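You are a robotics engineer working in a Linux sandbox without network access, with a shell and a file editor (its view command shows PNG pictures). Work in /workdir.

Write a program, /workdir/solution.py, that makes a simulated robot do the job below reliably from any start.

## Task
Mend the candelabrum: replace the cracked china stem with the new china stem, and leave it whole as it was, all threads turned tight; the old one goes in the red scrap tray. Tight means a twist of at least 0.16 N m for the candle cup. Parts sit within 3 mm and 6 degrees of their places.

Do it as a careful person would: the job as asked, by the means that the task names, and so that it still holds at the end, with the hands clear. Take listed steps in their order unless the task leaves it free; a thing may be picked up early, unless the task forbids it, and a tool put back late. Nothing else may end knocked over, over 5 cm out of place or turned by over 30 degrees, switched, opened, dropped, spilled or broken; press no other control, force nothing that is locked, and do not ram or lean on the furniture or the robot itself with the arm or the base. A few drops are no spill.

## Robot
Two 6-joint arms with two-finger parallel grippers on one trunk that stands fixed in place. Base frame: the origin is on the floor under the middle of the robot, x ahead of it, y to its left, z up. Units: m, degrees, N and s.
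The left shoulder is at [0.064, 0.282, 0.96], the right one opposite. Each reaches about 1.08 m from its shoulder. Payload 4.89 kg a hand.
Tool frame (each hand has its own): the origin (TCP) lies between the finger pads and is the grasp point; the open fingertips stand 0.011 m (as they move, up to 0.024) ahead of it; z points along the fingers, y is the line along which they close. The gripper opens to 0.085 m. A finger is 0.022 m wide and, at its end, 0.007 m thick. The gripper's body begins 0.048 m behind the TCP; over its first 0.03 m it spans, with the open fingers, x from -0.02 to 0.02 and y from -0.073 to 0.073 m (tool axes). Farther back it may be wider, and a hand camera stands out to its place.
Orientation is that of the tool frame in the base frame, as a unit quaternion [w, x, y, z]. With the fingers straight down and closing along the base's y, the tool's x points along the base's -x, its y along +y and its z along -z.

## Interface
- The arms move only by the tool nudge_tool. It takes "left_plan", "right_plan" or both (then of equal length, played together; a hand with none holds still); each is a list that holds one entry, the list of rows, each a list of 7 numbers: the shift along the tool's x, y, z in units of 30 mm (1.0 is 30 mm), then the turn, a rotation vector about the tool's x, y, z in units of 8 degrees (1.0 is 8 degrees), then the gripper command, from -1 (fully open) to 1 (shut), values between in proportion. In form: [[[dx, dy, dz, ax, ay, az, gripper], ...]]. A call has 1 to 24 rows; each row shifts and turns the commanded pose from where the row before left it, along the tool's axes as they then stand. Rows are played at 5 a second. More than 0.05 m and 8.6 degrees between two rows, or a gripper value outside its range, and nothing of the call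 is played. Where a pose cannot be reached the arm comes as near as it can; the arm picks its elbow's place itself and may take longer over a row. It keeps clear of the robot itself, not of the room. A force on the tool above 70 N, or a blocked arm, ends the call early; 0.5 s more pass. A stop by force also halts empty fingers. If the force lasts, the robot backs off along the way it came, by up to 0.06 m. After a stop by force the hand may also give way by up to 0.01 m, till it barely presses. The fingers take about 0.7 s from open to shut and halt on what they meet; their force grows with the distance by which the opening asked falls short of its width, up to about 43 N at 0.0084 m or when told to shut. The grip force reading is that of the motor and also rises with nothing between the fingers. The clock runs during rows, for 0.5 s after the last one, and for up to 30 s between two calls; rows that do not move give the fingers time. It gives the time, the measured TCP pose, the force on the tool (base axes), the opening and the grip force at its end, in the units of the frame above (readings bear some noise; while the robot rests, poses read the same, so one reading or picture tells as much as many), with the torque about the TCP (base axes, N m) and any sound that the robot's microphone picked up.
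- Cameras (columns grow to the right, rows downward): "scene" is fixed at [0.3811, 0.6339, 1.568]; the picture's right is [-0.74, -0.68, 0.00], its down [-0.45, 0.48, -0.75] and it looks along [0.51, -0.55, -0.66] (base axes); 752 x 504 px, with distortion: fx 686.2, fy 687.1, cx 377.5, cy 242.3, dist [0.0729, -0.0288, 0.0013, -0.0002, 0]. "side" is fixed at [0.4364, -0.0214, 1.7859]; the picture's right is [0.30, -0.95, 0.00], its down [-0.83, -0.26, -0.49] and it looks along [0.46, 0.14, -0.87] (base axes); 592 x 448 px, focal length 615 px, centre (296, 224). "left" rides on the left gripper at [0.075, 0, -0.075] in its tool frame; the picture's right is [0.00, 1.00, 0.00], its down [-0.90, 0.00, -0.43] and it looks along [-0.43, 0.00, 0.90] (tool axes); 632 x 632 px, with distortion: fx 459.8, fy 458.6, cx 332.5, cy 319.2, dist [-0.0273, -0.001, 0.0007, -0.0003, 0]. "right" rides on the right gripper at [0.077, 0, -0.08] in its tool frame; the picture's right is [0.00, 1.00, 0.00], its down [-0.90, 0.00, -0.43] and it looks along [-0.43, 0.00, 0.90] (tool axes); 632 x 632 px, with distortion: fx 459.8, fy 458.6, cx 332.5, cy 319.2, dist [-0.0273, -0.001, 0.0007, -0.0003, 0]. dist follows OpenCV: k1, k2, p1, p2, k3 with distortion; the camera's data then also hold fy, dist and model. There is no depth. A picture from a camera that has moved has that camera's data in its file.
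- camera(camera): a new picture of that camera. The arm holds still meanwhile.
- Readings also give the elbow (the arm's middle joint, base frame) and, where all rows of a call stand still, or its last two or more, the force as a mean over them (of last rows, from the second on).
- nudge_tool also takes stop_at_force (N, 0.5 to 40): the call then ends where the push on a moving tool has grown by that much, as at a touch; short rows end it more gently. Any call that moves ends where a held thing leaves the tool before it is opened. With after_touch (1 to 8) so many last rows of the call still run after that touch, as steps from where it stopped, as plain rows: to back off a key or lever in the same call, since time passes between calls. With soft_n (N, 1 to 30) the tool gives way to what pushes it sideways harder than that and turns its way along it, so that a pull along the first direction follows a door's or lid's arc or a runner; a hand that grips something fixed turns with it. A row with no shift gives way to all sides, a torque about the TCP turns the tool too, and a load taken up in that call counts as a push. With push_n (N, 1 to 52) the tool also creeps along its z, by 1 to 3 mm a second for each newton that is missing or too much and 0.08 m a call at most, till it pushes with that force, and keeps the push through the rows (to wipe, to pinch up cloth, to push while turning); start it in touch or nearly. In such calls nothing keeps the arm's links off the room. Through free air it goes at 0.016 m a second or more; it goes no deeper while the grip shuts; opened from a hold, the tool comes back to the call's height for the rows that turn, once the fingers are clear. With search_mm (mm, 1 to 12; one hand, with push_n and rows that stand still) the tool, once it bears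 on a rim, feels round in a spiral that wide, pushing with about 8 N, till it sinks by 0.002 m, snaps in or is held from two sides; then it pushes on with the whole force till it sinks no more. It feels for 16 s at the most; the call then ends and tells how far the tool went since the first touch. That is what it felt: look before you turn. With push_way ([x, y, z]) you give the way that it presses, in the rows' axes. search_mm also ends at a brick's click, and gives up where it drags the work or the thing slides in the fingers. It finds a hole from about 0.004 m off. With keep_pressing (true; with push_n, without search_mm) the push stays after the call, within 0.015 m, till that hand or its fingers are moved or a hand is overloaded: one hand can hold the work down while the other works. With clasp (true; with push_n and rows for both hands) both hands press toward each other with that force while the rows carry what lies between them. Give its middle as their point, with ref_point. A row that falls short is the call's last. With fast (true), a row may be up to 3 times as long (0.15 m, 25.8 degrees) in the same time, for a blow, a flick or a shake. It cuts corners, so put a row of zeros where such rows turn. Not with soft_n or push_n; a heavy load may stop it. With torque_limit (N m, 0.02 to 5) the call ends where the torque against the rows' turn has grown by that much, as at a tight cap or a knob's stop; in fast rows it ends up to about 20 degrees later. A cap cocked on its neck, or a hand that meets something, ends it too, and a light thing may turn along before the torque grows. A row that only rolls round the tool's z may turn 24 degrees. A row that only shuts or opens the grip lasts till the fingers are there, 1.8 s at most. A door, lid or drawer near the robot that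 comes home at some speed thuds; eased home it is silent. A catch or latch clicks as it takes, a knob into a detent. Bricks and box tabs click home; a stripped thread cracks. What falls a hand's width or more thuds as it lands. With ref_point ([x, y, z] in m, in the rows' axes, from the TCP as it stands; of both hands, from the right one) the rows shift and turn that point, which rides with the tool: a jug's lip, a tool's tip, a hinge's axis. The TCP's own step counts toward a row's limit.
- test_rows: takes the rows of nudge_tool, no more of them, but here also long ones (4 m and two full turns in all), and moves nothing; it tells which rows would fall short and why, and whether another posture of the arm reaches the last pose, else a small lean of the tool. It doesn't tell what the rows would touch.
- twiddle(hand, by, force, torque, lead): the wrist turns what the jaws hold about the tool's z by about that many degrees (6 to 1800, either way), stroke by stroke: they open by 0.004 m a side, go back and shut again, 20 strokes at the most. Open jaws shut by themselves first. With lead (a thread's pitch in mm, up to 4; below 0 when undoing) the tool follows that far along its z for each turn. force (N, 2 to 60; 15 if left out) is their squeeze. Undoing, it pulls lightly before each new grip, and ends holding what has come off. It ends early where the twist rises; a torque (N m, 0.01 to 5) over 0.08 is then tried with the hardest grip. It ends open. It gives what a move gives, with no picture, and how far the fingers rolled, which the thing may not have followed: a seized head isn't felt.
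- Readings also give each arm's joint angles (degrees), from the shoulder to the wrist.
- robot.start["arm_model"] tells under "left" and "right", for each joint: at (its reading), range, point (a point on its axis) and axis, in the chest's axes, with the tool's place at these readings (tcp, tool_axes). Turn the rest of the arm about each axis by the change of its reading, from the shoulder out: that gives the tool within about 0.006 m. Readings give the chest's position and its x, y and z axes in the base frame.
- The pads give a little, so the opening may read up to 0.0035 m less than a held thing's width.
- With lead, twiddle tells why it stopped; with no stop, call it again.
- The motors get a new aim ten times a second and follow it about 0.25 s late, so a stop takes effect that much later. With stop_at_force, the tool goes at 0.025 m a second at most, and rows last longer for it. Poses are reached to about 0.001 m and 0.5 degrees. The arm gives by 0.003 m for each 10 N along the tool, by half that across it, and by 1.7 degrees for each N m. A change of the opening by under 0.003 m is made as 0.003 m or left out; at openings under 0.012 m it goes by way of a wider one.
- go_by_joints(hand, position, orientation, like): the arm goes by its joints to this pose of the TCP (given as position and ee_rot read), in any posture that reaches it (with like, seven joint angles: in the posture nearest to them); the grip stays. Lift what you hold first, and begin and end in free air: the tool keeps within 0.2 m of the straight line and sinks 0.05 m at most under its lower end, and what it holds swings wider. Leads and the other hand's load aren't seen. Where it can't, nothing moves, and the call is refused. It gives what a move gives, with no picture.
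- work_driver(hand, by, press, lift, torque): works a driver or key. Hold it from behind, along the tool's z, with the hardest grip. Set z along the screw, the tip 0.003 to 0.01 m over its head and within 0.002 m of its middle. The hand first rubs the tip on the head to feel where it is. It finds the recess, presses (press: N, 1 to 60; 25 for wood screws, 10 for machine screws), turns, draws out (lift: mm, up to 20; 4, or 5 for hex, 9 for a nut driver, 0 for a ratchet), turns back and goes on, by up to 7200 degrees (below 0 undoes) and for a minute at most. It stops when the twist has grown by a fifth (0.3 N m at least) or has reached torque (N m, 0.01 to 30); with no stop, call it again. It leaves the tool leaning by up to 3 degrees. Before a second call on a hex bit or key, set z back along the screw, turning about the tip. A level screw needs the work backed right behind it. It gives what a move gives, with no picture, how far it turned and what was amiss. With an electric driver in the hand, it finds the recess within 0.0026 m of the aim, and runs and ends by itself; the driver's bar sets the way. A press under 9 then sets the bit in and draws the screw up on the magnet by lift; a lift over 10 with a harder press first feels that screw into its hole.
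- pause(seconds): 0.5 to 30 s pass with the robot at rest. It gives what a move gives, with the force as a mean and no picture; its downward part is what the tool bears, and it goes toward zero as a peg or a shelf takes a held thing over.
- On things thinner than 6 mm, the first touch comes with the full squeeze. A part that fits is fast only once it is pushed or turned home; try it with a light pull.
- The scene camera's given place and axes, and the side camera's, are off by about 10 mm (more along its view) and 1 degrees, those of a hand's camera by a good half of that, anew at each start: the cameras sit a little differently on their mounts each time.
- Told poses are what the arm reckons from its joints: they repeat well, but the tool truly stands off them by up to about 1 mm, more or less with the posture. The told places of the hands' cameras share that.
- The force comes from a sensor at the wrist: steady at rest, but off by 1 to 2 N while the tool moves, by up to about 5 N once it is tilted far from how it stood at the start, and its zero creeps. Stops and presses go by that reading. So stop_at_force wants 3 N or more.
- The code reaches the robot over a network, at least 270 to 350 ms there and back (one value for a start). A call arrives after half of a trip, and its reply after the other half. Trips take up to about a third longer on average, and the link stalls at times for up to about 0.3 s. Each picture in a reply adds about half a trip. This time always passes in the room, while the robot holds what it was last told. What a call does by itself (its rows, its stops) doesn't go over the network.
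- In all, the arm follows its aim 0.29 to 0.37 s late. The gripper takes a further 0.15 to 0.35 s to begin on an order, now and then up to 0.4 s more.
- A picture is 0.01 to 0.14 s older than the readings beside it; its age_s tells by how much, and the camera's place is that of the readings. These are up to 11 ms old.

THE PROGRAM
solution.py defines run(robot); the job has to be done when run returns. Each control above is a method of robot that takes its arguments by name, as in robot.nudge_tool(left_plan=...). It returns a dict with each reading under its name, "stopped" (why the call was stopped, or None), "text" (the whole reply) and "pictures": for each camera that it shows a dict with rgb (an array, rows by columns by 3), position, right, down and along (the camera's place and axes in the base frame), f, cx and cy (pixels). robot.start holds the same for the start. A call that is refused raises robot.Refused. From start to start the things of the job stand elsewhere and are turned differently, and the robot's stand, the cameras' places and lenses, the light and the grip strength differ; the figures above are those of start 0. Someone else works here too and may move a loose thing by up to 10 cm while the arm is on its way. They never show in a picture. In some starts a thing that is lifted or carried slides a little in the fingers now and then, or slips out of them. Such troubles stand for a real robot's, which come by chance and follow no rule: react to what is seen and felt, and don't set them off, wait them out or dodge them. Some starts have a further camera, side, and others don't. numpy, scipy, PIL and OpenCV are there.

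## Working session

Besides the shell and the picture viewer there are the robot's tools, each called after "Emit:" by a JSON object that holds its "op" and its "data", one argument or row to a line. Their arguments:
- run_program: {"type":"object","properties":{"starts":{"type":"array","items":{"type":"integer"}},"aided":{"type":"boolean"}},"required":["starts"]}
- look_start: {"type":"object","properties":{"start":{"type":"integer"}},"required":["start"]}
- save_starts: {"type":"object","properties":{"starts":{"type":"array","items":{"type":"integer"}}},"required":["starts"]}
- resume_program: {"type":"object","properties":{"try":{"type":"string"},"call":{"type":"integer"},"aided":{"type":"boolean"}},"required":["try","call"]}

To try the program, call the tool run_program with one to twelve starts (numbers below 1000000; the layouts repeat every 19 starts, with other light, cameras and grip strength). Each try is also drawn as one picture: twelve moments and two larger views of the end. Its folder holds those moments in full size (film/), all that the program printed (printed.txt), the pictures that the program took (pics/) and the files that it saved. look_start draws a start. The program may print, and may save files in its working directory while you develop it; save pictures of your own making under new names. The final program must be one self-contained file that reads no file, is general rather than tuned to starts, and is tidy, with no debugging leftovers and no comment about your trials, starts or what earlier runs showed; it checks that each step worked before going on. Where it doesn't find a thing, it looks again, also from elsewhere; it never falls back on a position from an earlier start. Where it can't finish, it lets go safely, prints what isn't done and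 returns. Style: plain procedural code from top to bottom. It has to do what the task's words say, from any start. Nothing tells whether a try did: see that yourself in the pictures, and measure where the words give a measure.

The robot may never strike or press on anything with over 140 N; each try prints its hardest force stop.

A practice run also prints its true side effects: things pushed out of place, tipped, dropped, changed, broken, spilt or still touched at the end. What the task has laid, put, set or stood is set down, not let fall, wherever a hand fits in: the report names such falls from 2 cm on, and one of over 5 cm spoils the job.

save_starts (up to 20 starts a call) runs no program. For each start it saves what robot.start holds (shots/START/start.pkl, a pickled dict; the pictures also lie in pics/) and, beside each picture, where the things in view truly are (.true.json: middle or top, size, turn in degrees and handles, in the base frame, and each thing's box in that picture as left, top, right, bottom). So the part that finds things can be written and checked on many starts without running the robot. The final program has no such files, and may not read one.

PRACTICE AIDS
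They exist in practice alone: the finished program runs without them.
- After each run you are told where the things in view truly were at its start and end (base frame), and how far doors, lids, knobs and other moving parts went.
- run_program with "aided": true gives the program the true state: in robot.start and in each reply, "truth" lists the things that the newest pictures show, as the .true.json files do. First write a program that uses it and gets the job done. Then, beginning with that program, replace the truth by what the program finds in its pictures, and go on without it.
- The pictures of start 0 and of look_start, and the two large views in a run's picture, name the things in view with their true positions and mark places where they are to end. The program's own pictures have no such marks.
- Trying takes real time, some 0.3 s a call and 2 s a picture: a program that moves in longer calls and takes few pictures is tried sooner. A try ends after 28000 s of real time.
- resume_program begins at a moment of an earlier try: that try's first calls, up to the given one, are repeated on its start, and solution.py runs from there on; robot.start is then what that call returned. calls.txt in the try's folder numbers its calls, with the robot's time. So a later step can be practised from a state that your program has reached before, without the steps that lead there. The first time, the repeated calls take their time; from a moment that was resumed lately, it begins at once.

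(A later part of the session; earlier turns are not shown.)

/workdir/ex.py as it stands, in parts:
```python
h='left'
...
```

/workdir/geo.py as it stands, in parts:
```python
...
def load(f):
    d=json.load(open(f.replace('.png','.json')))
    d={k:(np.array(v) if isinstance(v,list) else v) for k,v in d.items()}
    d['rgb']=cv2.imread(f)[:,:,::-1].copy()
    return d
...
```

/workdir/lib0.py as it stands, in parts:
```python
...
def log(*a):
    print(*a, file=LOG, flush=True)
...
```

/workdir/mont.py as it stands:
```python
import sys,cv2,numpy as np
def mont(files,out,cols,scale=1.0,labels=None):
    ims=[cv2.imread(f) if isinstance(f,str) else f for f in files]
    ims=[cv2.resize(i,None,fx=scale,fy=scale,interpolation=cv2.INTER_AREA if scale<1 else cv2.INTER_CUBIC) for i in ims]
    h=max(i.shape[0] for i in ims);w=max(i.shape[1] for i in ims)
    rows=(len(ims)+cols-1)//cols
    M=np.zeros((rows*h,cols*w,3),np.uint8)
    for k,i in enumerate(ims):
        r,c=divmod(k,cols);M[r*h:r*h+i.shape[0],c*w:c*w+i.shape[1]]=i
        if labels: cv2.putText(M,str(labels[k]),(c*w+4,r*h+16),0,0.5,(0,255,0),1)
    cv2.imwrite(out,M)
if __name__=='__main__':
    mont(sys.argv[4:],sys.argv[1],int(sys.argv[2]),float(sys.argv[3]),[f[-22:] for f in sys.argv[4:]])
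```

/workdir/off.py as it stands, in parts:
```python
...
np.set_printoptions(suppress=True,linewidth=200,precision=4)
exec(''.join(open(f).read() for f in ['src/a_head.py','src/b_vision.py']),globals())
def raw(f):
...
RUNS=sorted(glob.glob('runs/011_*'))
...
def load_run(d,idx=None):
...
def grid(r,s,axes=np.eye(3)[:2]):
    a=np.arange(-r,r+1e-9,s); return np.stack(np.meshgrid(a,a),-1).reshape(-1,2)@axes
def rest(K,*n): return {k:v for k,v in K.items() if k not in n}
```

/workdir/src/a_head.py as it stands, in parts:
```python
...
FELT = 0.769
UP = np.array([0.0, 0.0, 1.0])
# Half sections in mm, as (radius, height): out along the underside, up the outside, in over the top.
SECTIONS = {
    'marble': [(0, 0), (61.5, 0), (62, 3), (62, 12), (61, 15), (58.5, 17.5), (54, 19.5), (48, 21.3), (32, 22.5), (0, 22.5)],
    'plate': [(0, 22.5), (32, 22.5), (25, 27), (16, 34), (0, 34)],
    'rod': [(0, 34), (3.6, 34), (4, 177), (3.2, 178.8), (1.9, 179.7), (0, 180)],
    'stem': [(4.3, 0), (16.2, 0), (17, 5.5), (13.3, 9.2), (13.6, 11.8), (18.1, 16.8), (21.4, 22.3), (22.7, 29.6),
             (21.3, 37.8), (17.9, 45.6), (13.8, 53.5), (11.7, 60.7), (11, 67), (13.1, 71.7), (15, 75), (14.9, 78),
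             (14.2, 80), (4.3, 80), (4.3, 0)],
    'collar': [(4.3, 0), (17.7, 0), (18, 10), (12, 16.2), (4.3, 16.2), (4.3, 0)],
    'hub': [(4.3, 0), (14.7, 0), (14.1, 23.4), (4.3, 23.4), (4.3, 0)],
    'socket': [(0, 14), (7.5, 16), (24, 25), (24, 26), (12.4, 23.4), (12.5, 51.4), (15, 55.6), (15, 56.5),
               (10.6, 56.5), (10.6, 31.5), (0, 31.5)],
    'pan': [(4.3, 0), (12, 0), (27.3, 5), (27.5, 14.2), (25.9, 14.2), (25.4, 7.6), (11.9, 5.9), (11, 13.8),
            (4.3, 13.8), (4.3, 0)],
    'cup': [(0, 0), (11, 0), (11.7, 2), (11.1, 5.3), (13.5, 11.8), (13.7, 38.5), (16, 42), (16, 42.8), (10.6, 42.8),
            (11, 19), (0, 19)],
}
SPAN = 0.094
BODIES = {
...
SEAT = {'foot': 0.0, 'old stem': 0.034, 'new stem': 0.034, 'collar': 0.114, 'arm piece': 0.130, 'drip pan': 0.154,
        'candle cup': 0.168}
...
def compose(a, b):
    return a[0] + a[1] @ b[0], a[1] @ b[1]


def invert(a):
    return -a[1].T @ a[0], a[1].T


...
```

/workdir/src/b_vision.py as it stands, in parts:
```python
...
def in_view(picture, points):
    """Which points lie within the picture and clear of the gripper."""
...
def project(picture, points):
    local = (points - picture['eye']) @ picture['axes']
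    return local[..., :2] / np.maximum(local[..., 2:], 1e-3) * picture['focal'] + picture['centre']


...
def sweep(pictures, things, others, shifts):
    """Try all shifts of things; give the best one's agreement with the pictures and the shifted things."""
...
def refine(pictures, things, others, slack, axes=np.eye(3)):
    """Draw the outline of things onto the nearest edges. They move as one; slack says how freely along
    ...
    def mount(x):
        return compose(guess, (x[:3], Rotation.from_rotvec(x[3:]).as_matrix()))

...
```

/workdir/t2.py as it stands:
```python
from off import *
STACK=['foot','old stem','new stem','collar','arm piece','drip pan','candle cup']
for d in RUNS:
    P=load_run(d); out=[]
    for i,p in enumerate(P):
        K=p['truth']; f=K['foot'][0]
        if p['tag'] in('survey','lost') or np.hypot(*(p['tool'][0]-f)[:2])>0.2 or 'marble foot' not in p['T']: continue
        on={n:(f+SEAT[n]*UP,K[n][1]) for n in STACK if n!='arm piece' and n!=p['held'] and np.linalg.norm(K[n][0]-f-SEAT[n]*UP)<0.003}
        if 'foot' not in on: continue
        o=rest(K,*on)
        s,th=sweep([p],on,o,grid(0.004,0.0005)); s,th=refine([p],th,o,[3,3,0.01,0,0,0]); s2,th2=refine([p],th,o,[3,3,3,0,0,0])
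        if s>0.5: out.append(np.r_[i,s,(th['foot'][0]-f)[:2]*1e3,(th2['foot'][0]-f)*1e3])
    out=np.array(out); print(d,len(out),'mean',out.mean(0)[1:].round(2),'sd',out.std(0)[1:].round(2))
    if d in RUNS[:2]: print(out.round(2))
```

```bash
cd /workdir && python3 - <<'E'
s=open('src/a_head.py').read()
a=s.index("SECTIONS = {"); b=s.index("SPAN =")
s=s[:a]+"""SECTIONS = {
    'marble': [(0, 0), (60.7, 0), (61.4, 3), (61.4, 17.5), (60.1, 20.6), (57.2, 23), (50, 23.5), (0, 23.5)],
    'plate': [(0, 23.5), (32.1, 23.5), (25.3, 27.5), (15.7, 34), (0, 34)],
    'rod': [(0, 34), (3.6, 34), (3.9, 177.2), (3, 179.1), (1.8, 179.7), (0, 180)],
    'stem': [(4.4, 0), (15.7, 0), (17, 5.7), (13.4, 9.1), (13.6, 12), (18.4, 17), (21.4, 22.4), (22.6, 29.6),
             (21.4, 37.7), (17.9, 45.5), (13.8, 53.5), (11.6, 60.6), (11.1, 67), (13.3, 71.7), (15, 74.8),
             (14.8, 78), (14.1, 80), (4.4, 80), (4.4, 0)],
    'collar': [(4.4, 0), (17.3, 0), (17.9, 10.3), (11.9, 16.4), (4.4, 16.4), (4.4, 0)],
    'hub': [(4.4, 0), (14.7, 0), (14.1, 23.3), (4.4, 23.3), (4.4, 0)],
    'socket': [(0, 14), (7.3, 16.4), (23.9, 25.8), (23.9, 26.5), (12.1, 23.2), (12.5, 51.7), (14.9, 56), (14.9, 56.6),
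               (10.6, 56.6), (10.8, 32.5), (0, 32.5)],
    'pan': [(4.4, 0), (12, 0), (27.1, 5.2), (27.5, 14.2), (25.9, 14.2), (25.3, 7.8), (11.9, 6), (11, 13.8),
            (4.4, 13.8), (4.4, 0)],
    'cup': [(0, 0), (10.9, 0), (11.8, 2), (11.1, 5.3), (13.4, 11.7), (13.8, 38.5), (16, 42.2), (16, 42.7),
            (10.6, 42.7), (10.7, 19.5), (0, 19.5)],
}
"""+s[b:]
open('src/a_head.py','w').write(s)
E
sed -i 's/RUNS\[:2\]/RUNS[2:4]/' t2.py; python3 t2.py
```

```text
runs/011_start0 30 mean [ 0.77  0.53 -0.59  0.58 -0.63 -0.11] sd [0.09 0.39 0.32 0.45 0.37 0.38]
runs/011_start1 25 mean [ 0.78  0.55  0.26  0.62  0.25 -0.17] sd [0.06 0.5  0.24 0.36 0.24 0.52]
runs/011_start12 26 mean [ 0.77 -0.49  0.24 -0.26  0.25 -0.63] sd [0.08 0.53 0.34 0.56 0.29 0.41]
[[ 3.    0.74 -1.    0.67 -0.72  0.28 -1.03]
 [ 4.    0.79 -1.59  0.23 -0.21  0.23 -1.03]
 [ 5.    0.75 -1.09  0.01 -0.65  0.41 -1.04]
 [ 6.    0.79 -0.88  0.48 -0.55  0.44 -0.77]
 [ 7.    0.8  -0.47 -0.45 -0.6  -0.29 -0.57]
 [10.    0.77 -0.83 -0.47 -0.73 -0.1  -0.76]
 [11.    0.64 -0.58  0.33 -0.59  0.31 -0.63]
 [14.    0.72 -0.52  0.32 -0.5   0.35 -0.45]
 [15.    0.59 -0.66  0.43 -0.67  0.42 -0.43]
 [18.    0.84 -0.63  0.46 -0.28  0.39 -1.05]
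 [19.    0.86 -0.1   0.45 -0.09  0.44 -0.26]
 [22.    0.75 -0.34  0.16  0.31 -0.13 -1.2 ]
 [23.    0.93  1.04 -0.33  0.75 -0.2   0.66]
 [24.    0.81 -0.3   0.44 -0.24  0.41 -0.09]
 [28.    0.88  0.43 -0.23  0.67 -0.28 -0.14]
 [29.    0.81  0.55 -0.15  1.46 -0.1  -0.45]
 [30.    0.84 -0.51  0.32 -0.24  0.2  -0.39]
 [31.    0.68  0.05  0.08  0.49 -0.1  -0.82]
 [34.    0.74 -0.34  0.53 -0.23  0.52 -0.89]
 [35.    0.85 -0.67  0.6  -0.29  0.51 -1.46]
 [38.    0.56 -0.69  0.15 -0.72  0.17 -0.34]
 [39.    0.73 -0.8   0.7  -0.8   0.74 -0.65]
 [42.    0.72 -0.86  0.6  -0.9   0.63 -0.49]
 [43.    0.78 -0.76  0.19 -0.68  0.47 -0.58]
 [46.    0.8  -0.52  0.06 -0.63  0.23 -0.64]
 [47.    0.8  -0.64  0.62 -0.06  0.57 -0.81]]
runs/011_start17 28 mean [ 0.77 -0.4  -0.25  0.07 -0.15 -1.68] sd [0.09 0.78 0.54 0.8  0.57 0.95]
[[ 3.    0.76 -1.17  0.2  -0.56 -0.59 -2.  ]
 [ 4.    0.74 -1.78 -0.67  1.11 -0.68 -2.22]
 [ 5.    0.8  -0.78 -0.9  -0.01 -0.   -2.23]
 [ 6.    0.76 -0.95 -0.53 -0.18 -0.62 -2.12]
 [ 7.    0.8  -0.   -0.49 -0.47  0.09 -2.2 ]
 [10.    0.79 -0.32 -0.75 -0.21  0.23 -2.06]
 [11.    0.68 -0.32 -0.66 -0.22  0.34 -1.95]
 [14.    0.7  -0.37  0.38 -0.36  0.62 -1.89]
 [15.    0.6  -0.28  0.18 -0.27  0.45 -1.55]
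 [18.    0.83 -0.93 -0.28 -0.01 -0.37 -2.39]
 [19.    0.82  0.14 -0.66  0.13 -0.63 -1.99]
 [20.    0.53 -0.73 -0.37 -1.71  0.62  1.73]
 [21.    0.76 -0.62  0.15  0.26 -0.9  -2.75]
 [22.    0.73  0.52 -0.88  1.72 -1.11 -1.95]
 [23.    0.9   1.91 -0.92  1.99 -0.94 -0.15]
 [24.    0.78 -0.08 -0.51  0.24 -0.57 -0.48]
 [28.    0.95  1.05  1.39  0.98  1.22 -0.03]
 [30.    0.83  0.01 -0.67  0.38 -0.74 -0.48]
 [31.    0.73  0.37 -0.6   1.53 -0.78 -1.82]
 [32.    0.91 -1.13  0.79  0.17 -0.7  -2.  ]
 [34.    0.81 -1.11 -0.11 -0.01 -0.33 -2.57]
 [35.    0.85 -0.59  0.32  0.24  0.15 -2.32]
 [38.    0.65 -0.18 -0.1  -0.19  0.42 -1.67]
 [39.    0.73 -0.11 -0.02 -0.07  0.41 -2.09]
 [42.    0.75 -0.21 -0.06 -0.17  0.27 -1.6 ]
 [43.    0.79 -0.58 -0.92 -0.6   0.09 -2.3 ]
 [46.    0.79 -0.96 -0.34 -1.32  0.08 -1.77]
 [47.    0.8  -1.9  -0.05 -0.3  -0.12 -2.29]]
runs/011_start3 24 mean [ 0.75  0.25 -0.45  0.31 -0.45 -0.14] sd [0.08 0.5  0.26 0.35 0.23 0.4 ]
runs/011_start4 25 mean [ 0.76 -0.49 -0.44 -0.52 -0.43  0.13] sd [0.06 0.44 0.27 0.3  0.26 0.45]
runs/011_start5 24 mean [ 0.74 -0.05 -0.21 -0.04 -0.18 -0.1 ] sd [0.08 0.62 0.39 0.42 0.39 0.53]
runs/011_start6 14 mean [ 0.74 -1.12  0.05 -0.7  -0.   -1.08] sd [0.08 0.61 0.3  0.46 0.31 0.5 ]
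```

```bash
cd /workdir && cat > t4.py <<'E'
from off import *
STACK=['foot','old stem','collar','arm piece','drip pan','candle cup']
for d in RUNS:
    P=load_run(d,range(7)); K=P[6]['truth']; f=K['foot'][0]; on={n:(f+SEAT[n]*UP,K[n][1]) for n in STACK}; o=rest(K,*on)
    s,on=refine(P[3:],on,o,[3,3,3,0,0,3]); A=[];b=[]
    for p in P[3:]:
        s,th=refine([p],on,o,[3,3,3,0,0,0.]); print('  ',round(s,2),((th['foot'][0]-f)*1e3).round(2))
        A.append(np.c_[-p['tool'][1],np.eye(3)[:,:2]]); b.append(th['foot'][0]-FELT*UP)
    x=np.linalg.lstsq(np.concatenate(A),np.concatenate(b),rcond=None)[0]
    print(d,(x[:3]*1e3).round(2),((x[3:]-f[:2])*1e3).round(2),'res',((np.concatenate(A)@x-np.concatenate(b))*1e3).std().round(2))
    m=pickle.load(open(d+'/mount.pkl','rb')); pickle.dump((m[0]+x[:3],m[1]),open(d+'/mount.pkl','wb'))
E
python3 t4.py | grep runs;  sed -i 's/RUNS\[2:4\]/RUNS[:0]/' t2.py; python3 t2.py
```

```text
runs/011_start0 30 mean [ 0.77  0.53 -0.59  0.58 -0.63 -0.11] sd [0.09 0.39 0.32 0.45 0.37 0.38]
runs/011_start1 25 mean [ 0.78  0.55  0.26  0.62  0.25 -0.17] sd [0.06 0.5  0.24 0.36 0.24 0.52]
runs/011_start12 26 mean [ 0.77 -0.49  0.24 -0.26  0.25 -0.63] sd [0.08 0.53 0.34 0.56 0.29 0.41]
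runs/011_start17 28 mean [ 0.77 -0.4  -0.25  0.07 -0.15 -1.68] sd [0.09 0.78 0.54 0.8  0.57 0.95]
runs/011_start3 24 mean [ 0.75  0.25 -0.45  0.31 -0.45 -0.14] sd [0.08 0.5  0.26 0.35 0.23 0.4 ]
runs/011_start4 25 mean [ 0.76 -0.49 -0.44 -0.52 -0.43  0.13] sd [0.06 0.44 0.27 0.3  0.26 0.45]
runs/011_start5 24 mean [ 0.74 -0.05 -0.21 -0.04 -0.18 -0.1 ] sd [0.08 0.62 0.39 0.42 0.39 0.53]
runs/011_start6 14 mean [ 0.74 -1.12  0.05 -0.7  -0.   -1.08] sd [0.08 0.61 0.3  0.46 0.31 0.5 ]Traceback (most recent call last):
  File "/workdir/t4.py", line 5, in <module>
    s,on=refine(P[3:],on,o,[3,3,3,0,0,3]); A=[];b=[]
         ~~~~~~^^^^^^^^^^^^^^^^^^^^^^^^^^
  File "<string>", line 221, in refine
  File "<string>", line 163, in outline
  File "<string>", line 163, in <genexpr>
TypeError: 'NoneType' object is not subscriptable
```

```bash
cd /workdir && sed -i 's/P=load_run(d,range(7));/P=load_run(d,range(7))[:7];/' t4.py; python3 t4.py | grep runs; python3 t2.py
```

```text
runs/011_start0 [ 0.05  0.04 -0.19] [ 0.38 -0.69] res 0.14
runs/011_start1 [-0.02  0.25 -0.17] [0.27 0.72] res 0.18
runs/011_start12 [-0.08 -0.15 -0.68] [-0.7   0.16] res 0.15
runs/011_start17 [ 0.24  0.25 -2.18] [-0.4  -0.32] res 0.18
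runs/011_start3 [-0.17  0.09 -0.33] [ 0.05 -0.37] res 0.15
runs/011_start4 [-0.1   0.21  0.12] [-0.54 -0.45] res 0.12
runs/011_start5 [-0.03  0.01 -0.24] [-0.59  0.38] res 0.16
runs/011_start6 [-0.17  0.19 -1.62] [-0.57  0.28] res 0.27
runs/011_start0 30 mean [ 0.77  0.51 -0.58  0.53 -0.61  0.04] sd [0.09 0.4  0.34 0.46 0.37 0.38]
runs/011_start1 25 mean [ 0.78  0.52  0.45  0.54  0.43 -0.03] sd [0.06 0.5  0.22 0.37 0.22 0.51]
runs/011_start12 26 mean [ 0.78 -0.27  0.21 -0.26  0.22 -0.03] sd [0.08 0.58 0.31 0.48 0.27 0.39]
runs/011_start17 27 mean [ 0.79 -0.32 -0.04 -0.3  -0.11 -0.  ] sd [0.07 0.52 0.59 0.4  0.52 0.51]
runs/011_start3 24 mean [ 0.75  0.38 -0.43  0.4  -0.43  0.17] sd [0.07 0.28 0.23 0.29 0.22 0.4 ]
runs/011_start4 25 mean [ 0.76 -0.38 -0.3  -0.39 -0.3   0.04] sd [0.06 0.48 0.25 0.33 0.26 0.45]
runs/011_start5 24 mean [ 0.74 -0.01 -0.22 -0.05 -0.18  0.11] sd [0.08 0.58 0.4  0.4  0.39 0.52]
runs/011_start6 14 mean [ 0.74 -0.72  0.14 -0.75  0.17  0.35] sd [0.08 0.35 0.25 0.34 0.25 0.52]
```

```bash
cd /workdir && cat > t5.py <<'E'
from off import *
def tilt(R): return np.degrees(np.arccos(R[2,2]))
for d in RUNS:
    P=load_run(d); print(d); held=None
    for i,p in enumerate(P):
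        n=p['held']
        if not n or p['tag']=='lost': continue
        K=p['truth']; T=p['tool']; o={}
        arm=n=='arm piece'
        if p['tag']=='gripped' or i==7:
            s,th=sweep([p],{n:K[n]},o,grid(0.003,0.0005)); s,th=refine([p],th,o,[2,2,0.3+(i==7),0.3,0.3,2*arm]); h0=compose(invert(T),th[n])
            print(f'\n  {n:10s} {s:.2f} y{h0[0][1]*1e3:5.1f}',end=' |')
        e={n:compose(T,h0)}
        s,th=refine([p],e,o,[2,0.5,2,1,3,1],T[1]); h=compose(invert(T),th[n]); rv=np.degrees(Rotation.from_matrix(h[1]@h0[1].T).as_rotvec())
        print(f" {s:.2f}",((h[0]-h0[0])*1e3).round(1),rv[:2].round(1),end='')
    print()
E
python3 t5.py | sed 's/  */ /g' | head -60
```

```text
runs/011_start0

 candle cup 0.75 y -0.2 | 0.75 [-0.1 -0. 0.1] [ 0. -0.] 0.81 [ 0.1 0. -0.1] [-0.1 0. ]
 drip pan 0.77 y -0.2 | 0.77 [ 0.4 0. -0.4] [-0.3 0.2] 0.83 [ 0.3 0. -0.4] [-0.2 0.1]
 arm piece 0.64 y -0.2 | 0.65 [ 0.1 -0. -0.3] [-0. 0.] 0.82 [ 0.1 -0.1 -0.3] [0. 0.1]
 collar 0.62 y -0.3 | 0.61 [ 0.4 -0. -0.6] [-0.1 -0.1] 0.84 [ 0.2 0. -0.5] [-0.1 -0.2]
 old stem 0.63 y -0.5 | 0.63 [-0. -0. 0.1] [0. 0.1] 0.75 [ 0.2 -0.1 -0.2] [ 0.1 -0.1] 0.78 [ 0.3 -0.2 -0.2] [0.2 0.2] 0.82 [ 0.3 -0.1 -0.2] [0. 0.]
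 new stem 0.76 y -0.1 | 0.76 [-0. 0. -0.] [-0. -0.1] 0.74 [-0. 0. 0.] [-0. -0.]
 collar 0.85 y -0.3 | 0.85 [ 0.5 -0. -0.6] [-0. 0.2] 0.79 [ 0.2 0. -0.3] [-0.1 0.1]
 arm piece 0.82 y -0.3 | 0.82 [ 0. 0.1 -0.1] [-0.2 0. ] 0.73 [-0. 0.1 0. ] [-0.2 -0. ]
 drip pan 0.83 y -0.1 | 0.83 [ 0.3 0.1 -0.4] [-0.5 0.2] 0.80 [ 0.4 0. -0.5] [-0.6 0.5]
 candle cup 0.79 y -0.4 | 0.79 [-0.2 -0.1 0.2] [ 0.1 -0. ] 0.74 [-0.4 -0. 0.5] [ 0.1 -0.1]
runs/011_start1

 candle cup 0.76 y 0.1 | 0.76 [ 0.1 -0.1 0. ] [0.2 0.2] 0.83 [ 0.1 -0. -0. ] [0.2 0.2]
 drip pan 0.78 y 0.2 | 0.79 [ 0.2 -0. -0.2] [0.3 0.2] 0.85 [ 0.2 -0. -0.2] [0.4 0.2]
 arm piece 0.69 y 0.3 | 0.70 [ 0.1 -0.1 -0.2] [0.3 0.1] 0.82 [ 0.1 -0.1 -0.2] [0.3 0.1]
 collar 0.61 y 0.4 | 0.61 [ 0.1 -0.1 -0.3] [ 0.3 -0.5] 0.86 [ 0. -0.1 -0.3] [ 0.3 -0.4]
 old stem 0.63 y 0.5 | 0.63 [-0. 0. 0.] [-0. -0.] 0.74 [ 0.2 0.1 -0.2] [-0.1 -0.1] 0.76 [ 0.3 0.1 -0.3] [-0. -0.1] 0.80 [ 0.3 0.1 -0.4] [-0. -0.1]
 new stem 0.80 y 0.7 | 0.80 [-0. 0. -0.] [-0. -0.1] 0.76 [ 0.1 0. -0.1] [-0. -0.1]
 collar 0.88 y 0.3 | 0.88 [ 0.2 -0. -0.3] [0.1 0.1] 0.79 [-0. 0. -0.] [ 0.1 -0.1]
 arm piece 0.83 y 0.1 | 0.82 [ 0. 0. -0.] [-0.1 0. ] 0.78 [-0. 0.1 0.1] [-0.2 -0. ]
 drip pan 0.85 y 0.1 | 0.86 [ 0.2 -0. -0.3] [0.4 0.2] 0.84 [ 0.3 -0. -0.3] [0.4 0.3]
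 candle cup 0.83 y 0.2 | 0.83 [-0.2 -0.1 0.1] [ 0.1 -0.1] 0.78 [-0.3 -0.1 0.3] [ 0. -0.1]
runs/011_start12

 candle cup 0.80 y 0.6 | 0.80 [-0.2 -0.1 0. ] [ 0.1 -0.2] 0.82 [-0.2 -0. -0. ] [ 0. -0.3]
 drip pan 0.80 y 0.7 | 0.79 [ 0.2 0. -0.2] [-0.3 0.1] 0.87 [ 0.1 0. -0.1] [-0.2 0. ]
 arm piece 0.58 y 0.7 | 0.58 [ 0. -0. -0.2] [ 0.1 -0. ] 0.79 [ 0. -0. -0.2] [ 0. -0.]
 collar 0.59 y 0.8 | 0.58 [ 0.4 -0. -0.5] [0.1 0.3] 0.88 [ 0. -0. -0.2] [ 0.1 -0.1]
 old stem 0.62 y 0.3 | 0.64 [-0. -0.2 0.2] [0.1 0.5] 0.76 [ 0.3 -0.1 -0.2] [0.1 0.3] 0.80 [ 0.3 -0.1 -0.2] [0.1 0.3] 0.81 [ 0.3 -0.1 -0.2] [0.1 0.2]
 new stem 0.79 y 0.9 | 0.80 [ 0. -0. 0.] [0. 0.2] 0.75 [ 0.2 -0. 0. ] [0. 0.4]
 collar 0.87 y 0.7 | 0.87 [ 0.2 0. -0.3] [-0.1 0.1] 0.81 [ 0.2 -0. -0.3] [ 0. -0.]
 arm piece 0.79 y 0.8 | 0.79 [ 0. -0. -0.] [0.1 0. ] 0.74 [ 0. -0.1 -0. ] [ 0.2 -0. ]
 drip pan 0.85 y 0.7 | 0.84 [ 0.1 0.1 -0.1] [-0.4 0.1] 0.82 [ 0.2 0.1 -0.2] [-0.4 0.2]
 candle cup 0.78 y 0.4 | 0.79 [-0.2 -0.2 0.2] [ 0.3 -0.1] 0.78 [-0.3 -0.1 0.3] [ 0.2 -0.1]
runs/011_start17

 candle cup 0.76 y -0.1 | 0.76 [-0. -0. -0.1] [ 0.1 -0.1] 0.81 [ 0.1 -0. -0.2] [ 0.1 -0. ]
 drip pan 0.81 y -0.1 | 0.80 [ 0.2 0. -0.2] [-0.1 0.2] 0.86 [ 0.1 -0. 0.2] [0.1 0. ]
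 arm piece 0.71 y -0.1 | 0.72 [ 0. 0. -0.2] [0. 0.] 0.83 [ 0. -0. -0.2] [ 0.1 -0. ]
 collar 0.63 y -0.1 | 0.63 [ 0.1 0. -0.3] [-0. -0.1] 0.88 [ 0.2 0. -0.3] [-0.1 0. ]
 old stem 0.59 y -0.5 | 0.58 [-0. -0.1 0.1] [0.1 0.3] 0.78 [-0. -0. 0.1] [0.1 0.3] 0.79 [ 0.1 -0.1 0. ] [0.1 0.3] 0.82 [ 0.1 -0.1 -0.1] [0.1 0.2]
 new stem 0.82 y 0.4 | 0.82 [-0. 0.1 0.1] [-0.1 0.1] 0.77 [0.1 0.2 0.1] [-0.2 0.2]
 collar 0.88 y -0.1 | 0.88 [ 0.5 0. -0.6] [0. 0.5] 0.79 [ 0. 0. -0.1] [-0. -0.1]
 arm piece 0.83 y -0.2 | 0.82 [-0. 0.1 0.1] [-0.2 -0. ] 0.82 [-0.1 0.1 0.1] [-0.3 -0.1]
 drip pan 0.85 y -0.2 | 0.85 [ 0.3 -0.1 -0.3] [0.4 0.2] 0.84 [0.4 0.1 0.8] [-0.2 0.2]
 candle cup 0.80 y -0.3 | 0.80 [-0.1 0. 0.1] [-0. -0.] 0.76 [-0.3 0.2 0.3] [-0.2 -0. ]
runs/011_start3

 candle cup 0.80 y -0.2 | 0.80 [0.2 0.1 0.1] [-0.2 0.5] 0.83 [ 0.3 0.1 -0.1] [-0.3 0.5]
 drip pan 0.69 y -0.3 | 0.69 [ 0.2 -0. -0.2] [0. 0.2] 0.85 [ 0.2 -0. -0.2] [0. 0.]
 arm piece 0.70 y -0.3 | 0.70 [ 0.1 -0. -0.2] [0. 0.1] 0.79 [ 0. 0. -0.3] [-0. 0.]
 collar 0.60 y -0.3 | 0.60 [ 0.2 0. -0.3] [-0. -0.] 0.86 [-0.1 -0. -0.1] [-0. -0.1]
 old stem 0.63 y -0.9 | 0.63 [ 0.1 -0.1 -0. ] [0.1 0.2] 0.74 [ 0.3 -0.1 -0.2] [0.2 0.3] 0.76 [ 0.3 -0.1 -0.3] [ 0.1 -0.2] 0.80 [ 0.3 -0. -0.4] [ 0.1 -0.3]
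 new stem 0.81 y 0.1 | 0.81 [-0. 0. -0.] [-0. -0.1] 0.67 [ 0.2 0. -0.1] [0. 0.5]
 collar 0.88 y -0.3 | 0.89 [ 0.3 -0. -0.4] [0. 0.1] 0.81 [ 0. -0. -0.1] [ 0.1 -0.3]
 arm piece 0.78 y -0.3 | 0.78 [ 0. 0. -0.] [-0.1 0. ] 0.78 [ 0. 0. -0.] [-0. -0.]
 drip pan 0.84 y -0.3 | 0.84 [ 0.2 -0.1 -0.2] [0.4 0.1] 0.70 [ 0.2 -0.1 -0.2] [0.5 0.3]
 candle cup 0.79 y -0.6 | 0.79 [-0.1 -0.1 0.1] [ 0.1 -0. ] 0.79 [-0.3 -0. 0.3] [ 0.1 -0. ]
```

```bash
cd /workdir && python3 - <<'E'
import pickle,json
d=pickle.load(open('shots/5/start.pkl','rb'))
print([k for k in d])
print(json.dumps(d['arm_model']['left'],default=lambda x:x.tolist()))
print(d['left_joint angles'],d['left_elbow'],d['left_position'],d['chest position'],d['chest axes'])
for s in range(19):
    d=pickle.load(open(f'shots/{s}/start.pkl','rb')); print(s,d['left_position'],d['left_ee_rot'],d['right_position'],d['chest position'],d['left_joint angles'])
E
grep -n -B3 -A3 leant runs/011_start5/log.txt | cut -c1-330 | head -20
```

```text
['stopped', 'text', 'time', 'left_position', 'left_ee_rot', 'left_force', 'left_torque', 'left_width', 'left_finger_force', 'left_joint angles', 'left_elbow', 'right_position', 'right_ee_rot', 'right_force', 'right_torque', 'right_width', 'right_finger_force', 'right_joint angles', 'right_elbow', 'chest position', 'chest axes', 'pictures', 'arm_model']
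{"at": [4.99, 5.31, 0.0, 90.46, 95.72, 89.97, 4.98], "range": [[-170.0, 170.0], [-95.0, 112.0], [0.0, 0.0], [2.0, 164.0], [-66.0, 273.0], [-170.0, 170.0], [-175.0, 175.0]], "point": [[0.06, 0.42, 0.0], [0.048, 0.2825, 0.0], [0.048, 0.2825, 0.0], [0.0986, 0.4096, 0.4232], [0.4871, 0.3757, 0.3838], [0.476, 0.2491, 0.3838], [0.5756, 0.2404, 0.2837]], "axis": [[0.0, 0.0, -1.0], [0.0871, 0.9962, 0.0], [0.0, 0.0, 0.0], [0.0871, 0.9962, 0.0], [-0.0871, -0.9962, 0.0], [0.9962, -0.0871, -0.0008], [0.0008, 0.0005, 1.0]], "slides": [false, false, false, false, false, false, false], "tcp": [0.5754, 0.2403, 0.1416], "tool_axes": [[-1.0, 0.0002, 0.0008], [0.0002, 1.0, -0.0005], [-0.0008, -0.0005, -1.0]]}
[5.0, 5.3, 0.0, 90.5, 95.7, 90.0, 5.0] [0.099, 0.4101, 1.3831] [0.5753, 0.2403, 1.1019] [-0.0001, -0.0, 0.9599] [[1.0, 0.0, 0.0], [0.0, 1.0, 0.0], [0.0, 0.0, 1.0]]
0 [0.4757, 0.2969, 1.1655] [0.0, 0.0, 1.0, 0.0] [0.5562, -0.0681, 1.1035] [0.0001, -0.0, 0.9599] [-1.5, -10.6, 0.0, 96.3, 85.6, 90.0, -1.5]
1 [0.5874, 0.4951, 1.132] [0.001, -0.001, 1.0, 0.0] [0.4697, -0.0654, 1.1781] [0.0, -0.0003, 0.96] [-22.7, 3.2, 0.0, 88.4, 91.6, 89.9, -22.7]
2 [0.5595, 0.4221, 1.1078] [0.0, 0.0, 1.0, 0.0] [0.5428, -0.1415, 1.1465] [-0.0002, 0.0, 0.9601] [-15.8, -1.3, 0.0, 96.4, 95.2, 90.0, -15.8]
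3 [0.6499, 0.3853, 1.1189] [0.0, 0.0, 1.0, 0.0] [0.4691, -0.0704, 1.1409] [0.0001, 0.0002, 0.9601] [-9.7, 11.3, 0.0, 81.0, 92.3, 90.0, -9.8]
4 [0.6086, 0.4603, 1.1306] [0.0, 0.0, 1.0, 0.0] [0.5493, -0.1104, 1.0979] [0.0, 0.0, 0.96] [-18.3, 5.6, 0.0, 85.9, 91.5, 90.0, -18.3]
5 [0.5753, 0.2403, 1.1019] [0.0, 0.0, 1.0, 0.0] [0.5159, -0.2199, 1.091] [-0.0001, -0.0, 0.9599] [5.0, 5.3, 0.0, 90.5, 95.7, 90.0, 5.0]
6 [0.6251, 0.2413, 1.1061] [-0.001, -0.002, 1.0, 0.0] [0.526, -0.1943, 1.1984] [0.0001, -0.0001, 0.9599] [4.5, 11.8, 0.0, 82.3, 93.9, 90.0, 4.6]
7 [0.6188, 0.4323, 1.1198] [0.0, 0.0, 1.0, 0.0] [0.4717, -0.0499, 1.1404] [-0.0, 0.0002, 0.9602] [-15.1, 6.9, 0.0, 86.0, 92.9, 90.0, -15.1]
8 [0.5937, 0.3672, 1.1072] [0.001, -0.001, 1.0, 0.001] [0.5443, -0.1333, 1.123] [0.0, 0.0, 0.96] [-8.8, 3.8, 0.0, 91.3, 95.2, 90.0, -8.7]
9 [0.4513, 0.4312, 1.0998] [0.0, -0.001, 1.0, -0.001] [0.4637, -0.0955, 1.1945] [0.0001, -0.0001, 0.9602] [-21.7, -16.9, 0.0, 110.5, 93.7, 89.9, -21.6]
10 [0.5825, 0.5263, 1.1489] [0.001, 0.001, 1.0, 0.001] [0.5441, -0.1356, 1.1208] [0.0, 0.0, 0.9599] [-26.0, 3.2, 0.0, 85.9, 89.2, 90.1, -26.1]
11 [0.5619, 0.4426, 1.1142] [0.0, 0.0, 1.0, 0.0] [0.3879, -0.0167, 1.1904] [0.0, -0.0001, 0.9598] [-18.0, -0.9, 0.0, 95.1, 94.2, 90.0, -18.0]
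12 [0.4857, 0.2803, 1.1885] [0.0, 0.0, 1.0, 0.0] [0.5364, -0.1633, 1.1612] [-0.0, -0.0002, 0.9601] [0.8, -8.3, 0.0, 90.9, 82.6, 90.0, 0.8]
13 [0.4287, 0.4159, 1.176] [0.0, 0.0, 1.0, -0.001] [0.4743, -0.0051, 1.1306] [0.0, -0.0001, 0.96] [-20.7, -19.9, 0.0, 101.3, 81.5, 89.9, -20.7]
14 [0.6329, 0.3382, 1.0945] [0.001, 0.0, 1.0, 0.0] [0.5252, -0.196, 1.1948] [-0.0001, -0.0001, 0.96] [-5.3, 9.9, 0.0, 86.3, 96.2, 90.0, -5.3]
15 [0.5216, 0.3678, 1.1136] [0.0, -0.001, 1.0, 0.0] [0.4676, -0.0833, 1.1706] [0.0001, -0.0001, 0.9599] [-10.3, -6.3, 0.0, 100.2, 93.9, 90.0, -10.3]
16 [0.5326, 0.332, 1.1899] [0.0, 0.001, 1.0, 0.0] [0.5824, -0.1514, 1.1295] [0.0002, 0.0, 0.9599] [-5.6, -3.7, 0.0, 86.6, 83.0, 90.0, -5.7]
17 [0.4417, 0.3447, 1.1779] [0.0, -0.001, 1.0, 0.0] [0.4679, -0.0773, 1.142] [-0.0003, 0.0001, 0.9602] [-9.0, -16.8, 0.0, 99.0, 82.2, 90.0, -8.9]
18 [0.5659, 0.3283, 1.1178] [0.0, 0.0, 1.0, 0.0] [0.5449, -0.1316, 1.1361] [-0.0, 0.0001, 0.96] [-4.8, 0.7, 0.0, 92.9, 93.6, 90.0, -4.9]
110-   T cracked china stem [0.751, -0.235, 0.813] -91.0 0 [0.773, 0.853]
111-move [ 0.7384 -0.0428  1.0201] err [-0.8  0.3  0.3] 0.37 F[-0.5, -0.4, 0.7] M[0.01, 0.04, 0.06] w 0.0553 0.1 t229.5 
112-move [ 0.7571 -0.0381  0.8972] err [0.3 0.2 0.5] 0.26 F[-1.4, -0.3, 0.7] M[0.0, -0.05, 0.05] w 0.0553 0.1 t231.3 
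113:move [ 0.8008 -0.0273  0.8435] err [-0.9  0.1 -1.2] 0.3 F[-0.8, -0.5, 0.7] M[0.01, -0.02, 0.07] w 0.0553 0.0 t233.7 the left forearm leant on something, up to 25 N
114-grip 0 [0.8001, -0.0274, 0.8431] F[-0.65, -0.31, 0.93] M[0.0, -0.01, 0.05] w 0.0293 43.7 t235.5 
115-!!! MOVED gripped marble foot [0.672, 0.121, 0.859] -74.0 [0.676, 0.125, 0.862] -74.0 235.5
116-   H gripped new china stem [0. 0. 0.] -173.0 0 w 0.0293 t 235.5
117:move [ 0.8008 -0.0273  1.0435] err [0.7 0.8 0.3] 0.27 F[-0.6, -0.3, -1.0] M[0.0, -0.02, 0.05] w 0.0293 43.7 t238.7 the left forearm leant on something, up to 5 N
118-   H lifted new china stem [ 0.1 -0.5 -0.5] -173.0 1 w 0.0293 t 238.7
119-move [0.6708 0.1216 1.0435] err [-0.  -0.3  0.2] 0.27 F[-0.2, -0.3, 0.1] M[0.07, 0.14, 0.05] w 0.0293 44.1 t241.5 
120-!!! MOVED carried marble foot [0.676, 0.125, 0.862] -74.0 [0.672, 0.121, 0.859] -74.0 241.5
```

```bash
cd /workdir && for s in 0 1 3 4 5 12 17; do echo == $s; grep -B12 -m1 "   Q" runs/011_start$s/log.txt | grep roll | tail -1 | cut -c1-300; grep "   Q" runs/011_start$s/log.txt | tr '\n' ' ' | sed 's/  */ /g'; echo; done; grep -E "^roll 270" runs/011_start0/log.txt | tail -9 | cut -c1-150; cat runs/011_start0/printed.txt | head -20
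```

```text
== 0
roll 270 [0.8551, 0.2668, 0.9727] [0.0, 0.924, 0.383, -0.002] F[-2.4, -0.7, 0.9] M[-0.04, -0.03, -0.07] w 0.0311 42.7 t434.6 stopped in row 24 (left hand): the torque grew by the amount asked; the commanded pose is now the measured one
 Q 0.1 -137.2 [129.0, -123.0, -123.0, -123.0] Q 0.12 -141.0 [126.0, -123.0, -123.0, -123.0] Q 0.17 -144.9 [122.0, -125.0, -125.0, -124.0] Q 0.17 -148.9 [118.0, -125.0, -125.0, -124.0] Q 0.17 -152.7 [114.0, -125.0, -125.0, -125.0] Q 0.23 -156.6 [110.0, -125.0, -125.0, -125.0] Q 0.2 -160.8 [106.0, -126.0, -126.0, -126.0] Q 0.35 -164.5 [102.0, -127.0, -127.0, -126.0] 
== 1
roll 270 [0.7409, 0.3262, 0.9731] [0.003, 0.909, -0.417, 0.0] F[-0.1, 1.2, 0.8] M[-0.12, -0.05, -0.1] w 0.0307 30.2 t469.2 stopped in row 2 (left hand): the torque grew by the amount asked; the commanded pose is now the measured one
 Q 0.11 125.0 [98.0, -122.0, -122.0, -122.0] Q 0.15 121.0 [94.0, -123.0, -122.0, -122.0] Q 0.23 117.2 [90.0, -123.0, -122.0, -122.0] Q 0.21 113.2 [86.0, -123.0, -122.0, -122.0] Q 0.26 109.3 [82.0, -123.0, -123.0, -122.0] Q 0.35 105.5 [78.0, -123.0, -123.0, -122.0] 
== 3
roll 270 [0.7102, 0.1762, 0.9713] [0.001, 0.903, 0.429, -0.001] F[0.5, 0.6, -1.1] M[-0.05, 0.08, -0.05] w 0.0308 32.7 t450.4 stopped in row 24 (left hand): the torque grew by the amount asked; the commanded pose is now the measured one
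 Q 0.09 -123.5 [-164.0, -65.0, -65.0, -65.0] Q 0.1 -127.6 [-168.0, -65.0, -65.0, -65.0] Q 0.11 -131.5 [-172.0, -65.0, -65.0, -65.0] Q 0.14 -135.5 [-176.0, -65.0, -65.0, -65.0] Q 0.17 -139.3 [180.0, -65.0, -65.0, -65.0] Q 0.24 -143.2 [176.0, -65.0, -65.0, -65.0] Q 0.32 -147.2 [172.0, -65.0, -66.0, -65.0] 
== 4
roll 270 [0.7884, 0.2398, 0.9724] [0.0, 0.922, 0.387, -0.001] F[1.1, -0.3, 0.7] M[0.08, 0.05, -0.1] w 0.0312 24.7 t457.4 stopped in row 24 (left hand): the torque grew by the amount asked; the commanded pose is now the measured one
 Q 0.09 -134.3 [-161.0, -46.0, -45.0, -46.0] Q 0.1 -138.2 [-165.0, -46.0, -45.0, -46.0] Q 0.12 -142.1 [-169.0, -46.0, -45.0, -46.0] Q 0.17 -146.1 [-173.0, -46.0, -45.0, -46.0] Q 0.24 -150.0 [-177.0, -46.0, -45.0, -46.0] Q 0.25 -153.8 [179.0, -46.0, -45.0, -46.0] Q 0.23 -158.1 [179.0, -46.0, -45.0, -46.0] Q 0.22 -162.0 [178.0, -46.0, -45.0, -46.0] Q 0.24 -166.1 [178.0, -46.0, -45.0, -46.0] Q 0.32 -169.8 [176.0, -47.0, -45.0, -46.0] 
== 5
roll 270 [0.6715, 0.1212, 0.9726] [0.001, 0.914, -0.405, 0.001] F[0.8, 0.1, 0.7] M[0.01, 0.05, -0.1] w 0.0312 43.9 t456.4 stopped in row 2 (left hand): the torque grew by the amount asked; the commanded pose is now the measured one
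 Q 0.09 143.3 [180.0, -75.0, -74.0, -74.0] Q 0.11 139.6 [176.0, -75.0, -74.0, -74.0] Q 0.13 135.6 [172.0, -75.0, -74.0, -74.0] Q 0.15 131.7 [168.0, -75.0, -74.0, -74.0] Q 0.22 127.8 [165.0, -75.0, -74.0, -74.0] Q 0.3 123.9 [161.0, -75.0, -74.0, -74.0] Q 0.35 120.0 [158.0, -75.0, -74.0, -74.0] 
== 12
roll 270 [0.8761, 0.1164, 0.9724] [-0.001, 0.919, 0.393, 0.0] F[-0.1, -0.1, 0.4] M[-0.01, 0.14, -0.1] w 0.0312 32.1 t471.2 stopped in row 24 (left hand): the torque grew by the amount asked; the commanded pose is now the measured one
 Q 0.11 -125.7 [128.0, -101.0, -100.0, -101.0] Q 0.14 -129.7 [124.0, -101.0, -100.0, -101.0] Q 0.13 -133.5 [120.0, -101.0, -100.0, -101.0] Q 0.17 -137.5 [116.0, -101.0, -100.0, -101.0] Q 0.2 -141.3 [112.0, -101.0, -100.0, -101.0] Q 0.27 -145.3 [108.0, -101.0, -100.0, -101.0] Q 0.35 -149.2 [104.0, -101.0, -100.0, -101.0] 
== 17
roll 270 [0.738, 0.3148, 0.9726] [0.0, 0.92, 0.391, -0.003] F[-0.5, 0.3, -0.4] M[0.0, -0.09, -0.09] w 0.0307 30.2 t463.8 stopped in row 24 (left hand): the torque grew by the amount asked; the commanded pose is now the measured one
 Q 0.1 -139.9 [143.0, -92.0, -92.0, -92.0] Q 0.12 -143.8 [139.0, -92.0, -92.0, -92.0] Q 0.11 -148.0 [135.0, -92.0, -92.0, -92.0] Q 0.18 -151.9 [131.0, -92.0, -92.0, -92.0] Q 0.2 -155.8 [127.0, -92.0, -92.0, -92.0] Q 0.25 -159.5 [124.0, -93.0, -92.0, -92.0] Q 0.31 -163.4 [121.0, -93.0, -92.0, -92.0] 
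roll 270 [0.8572, 0.2666, 0.9815] [0.001, 0.924, 0.383, -0.002] F[-0.4, 0.3, 0.6] M[-0.05, -0.07, 0.02] w 0.0451 0.1 t100.4 
roll 270 [0.8563, 0.2666, 0.9789] [0.002, 0.924, 0.383, 0.001] F[0.7, -2.5, 1.2] M[-0.08, -0.05, 0.02] w 0.0311 42.2 t350.6 
roll 270 [0.856, 0.2664, 0.9782] [-0.002, 0.925, 0.38, 0.002] F[0.8, -2.5, 3.7] M[0.07, 0.24, 0.03] w 0.0311 43.1 t362.4 
roll 270 [0.8557, 0.2661, 0.9769] [0.0, 0.924, 0.383, 0.0] F[-2.0, -2.2, 1.3] M[-0.1, -0.12, 0.03] w 0.0311 42.5 t374.3 
roll 270 [0.8568, 0.267, 0.9757] [0.0, 0.925, 0.38, 0.0] F[-0.2, 0.0, 0.9] M[-0.01, -0.02, 0.03] w 0.0311 42.6 t386.6 
roll 270 [0.8561, 0.2667, 0.9747] [-0.002, 0.925, 0.379, 0.0] F[-0.5, -3.8, 1.6] M[0.05, -0.02, 0.05] w 0.0311 42.5 t397.6 
roll 270 [0.8562, 0.2667, 0.9743] [0.0, 0.925, 0.38, 0.0] F[-0.5, -3.0, 1.1] M[0.0, -0.09, 0.06] w 0.0311 42.8 t409.6 
roll 270 [0.8555, 0.267, 0.973] [0.001, 0.925, 0.38, 0.0] F[-2.0, -2.9, 1.9] M[0.03, 0.07, 0.05] w 0.0311 43.2 t420.6 
roll 270 [0.8551, 0.2668, 0.9727] [0.0, 0.924, 0.383, -0.002] F[-2.4, -0.7, 0.9] M[-0.04, -0.03, -0.07] w 0.0311 42.7 t434.6 stopped in row 24 (left h
```

```bash
cd /workdir && grep -n -A3 "left the tool" runs/011_start6/log.txt | cut -c1-260; cat > t6.py <<'E'
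from off import *
X,Y=np.meshgrid(np.arange(0.5,1.1,0.002),np.arange(-0.45,0.8,0.002),indexing='ij')
def top_view(p,z):
    pts=np.dstack([X,Y,0*X+z]); im=cv2.remap(cv2.GaussianBlur(p['rgb'],(0,0),1),project(p,pts).astype(np.float32),None,cv2.INTER_LINEAR).astype(np.float32)
    return im,in_view(p,pts)
ims=[]
for d in RUNS:
    P=load_run(d,range(6))[:6]; B=[];Rd=[]
    for p in P:
        im,ok=top_view(p,FELT); l=np.log(im+10); B.append(np.where(ok,l[...,2]-l[...,0],-9)); Rd.append(np.where(ok,(l[...,0]-l[...,1])-1.0*(l[...,1]-l[...,2]),-9))
    b=np.max(B,0); r=np.max(Rd,0); print(d,np.median(b[b>0.1]),np.percentile(r[r>0.6],[10,50,90]))
    ims.append(np.hstack([cv2.applyColorMap(np.clip(b*200+128,0,255).astype(np.uint8),cv2.COLORMAP_JET),cv2.applyColorMap(np.clip(r*200,0,255).astype(np.uint8),cv2.COLORMAP_JET)])[::-1,::-1].copy())
mont(ims,'v/a.png',2,0.7)
E
python3 t6.py
```

```text
98:move [0.8018 0.0695 1.0375] err [ 0.1  0.6 -0.9] 0.39 F[0.3, 0.6, -1.7] M[-0.09, -0.11, -0.01] w 0.0 23.8 t207.5 stopped in row 17 (left hand): the held thing left the tool; the commanded pose is now the measured one
99-!!! LOST lifted cracked china stem {'name': 'cracked china stem', 'centre': [0.802, 0.069, 0.843], 'size': [0.043, 0.043, 0.08], 'yaw': -46.0, 'tilt': 0, 'foot_top_z': [0.803, 0.883]}
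100-move [0.7519 0.0701 1.05  ] err [-0.3  0.3  0.1] 0.26 F[-0.29, 0.11, -0.21] M[0.0, 0.06, 0.02] w 0.0851 0.0 t211.1 
101-!!! LOST {'name': 'cracked china stem', 'centre': [0.802, 0.069, 0.843], 'size': [0.043, 0.043, 0.08], 'yaw': -46.0, 'tilt': 0, 'foot_top_z': [0.803, 0.883]}
runs/011_start0 0.26438665 [0.7002 0.7732 0.8904]
runs/011_start1 0.34377146 [0.6989 0.7573 0.8277]
runs/011_start12 0.24889612 [0.7272 0.8031 0.8961]
runs/011_start17 0.29105473 [0.6787 0.7339 0.8094]
runs/011_start3 0.36593437 [0.7017 0.7734 0.8526]
runs/011_start4 0.30089235 [0.7309 0.7928 0.8652]
runs/011_start5 0.34484053 [0.7339 0.8067 0.8788]
runs/011_start6 0.34536123 [0.7288 0.8021 0.8813]
```

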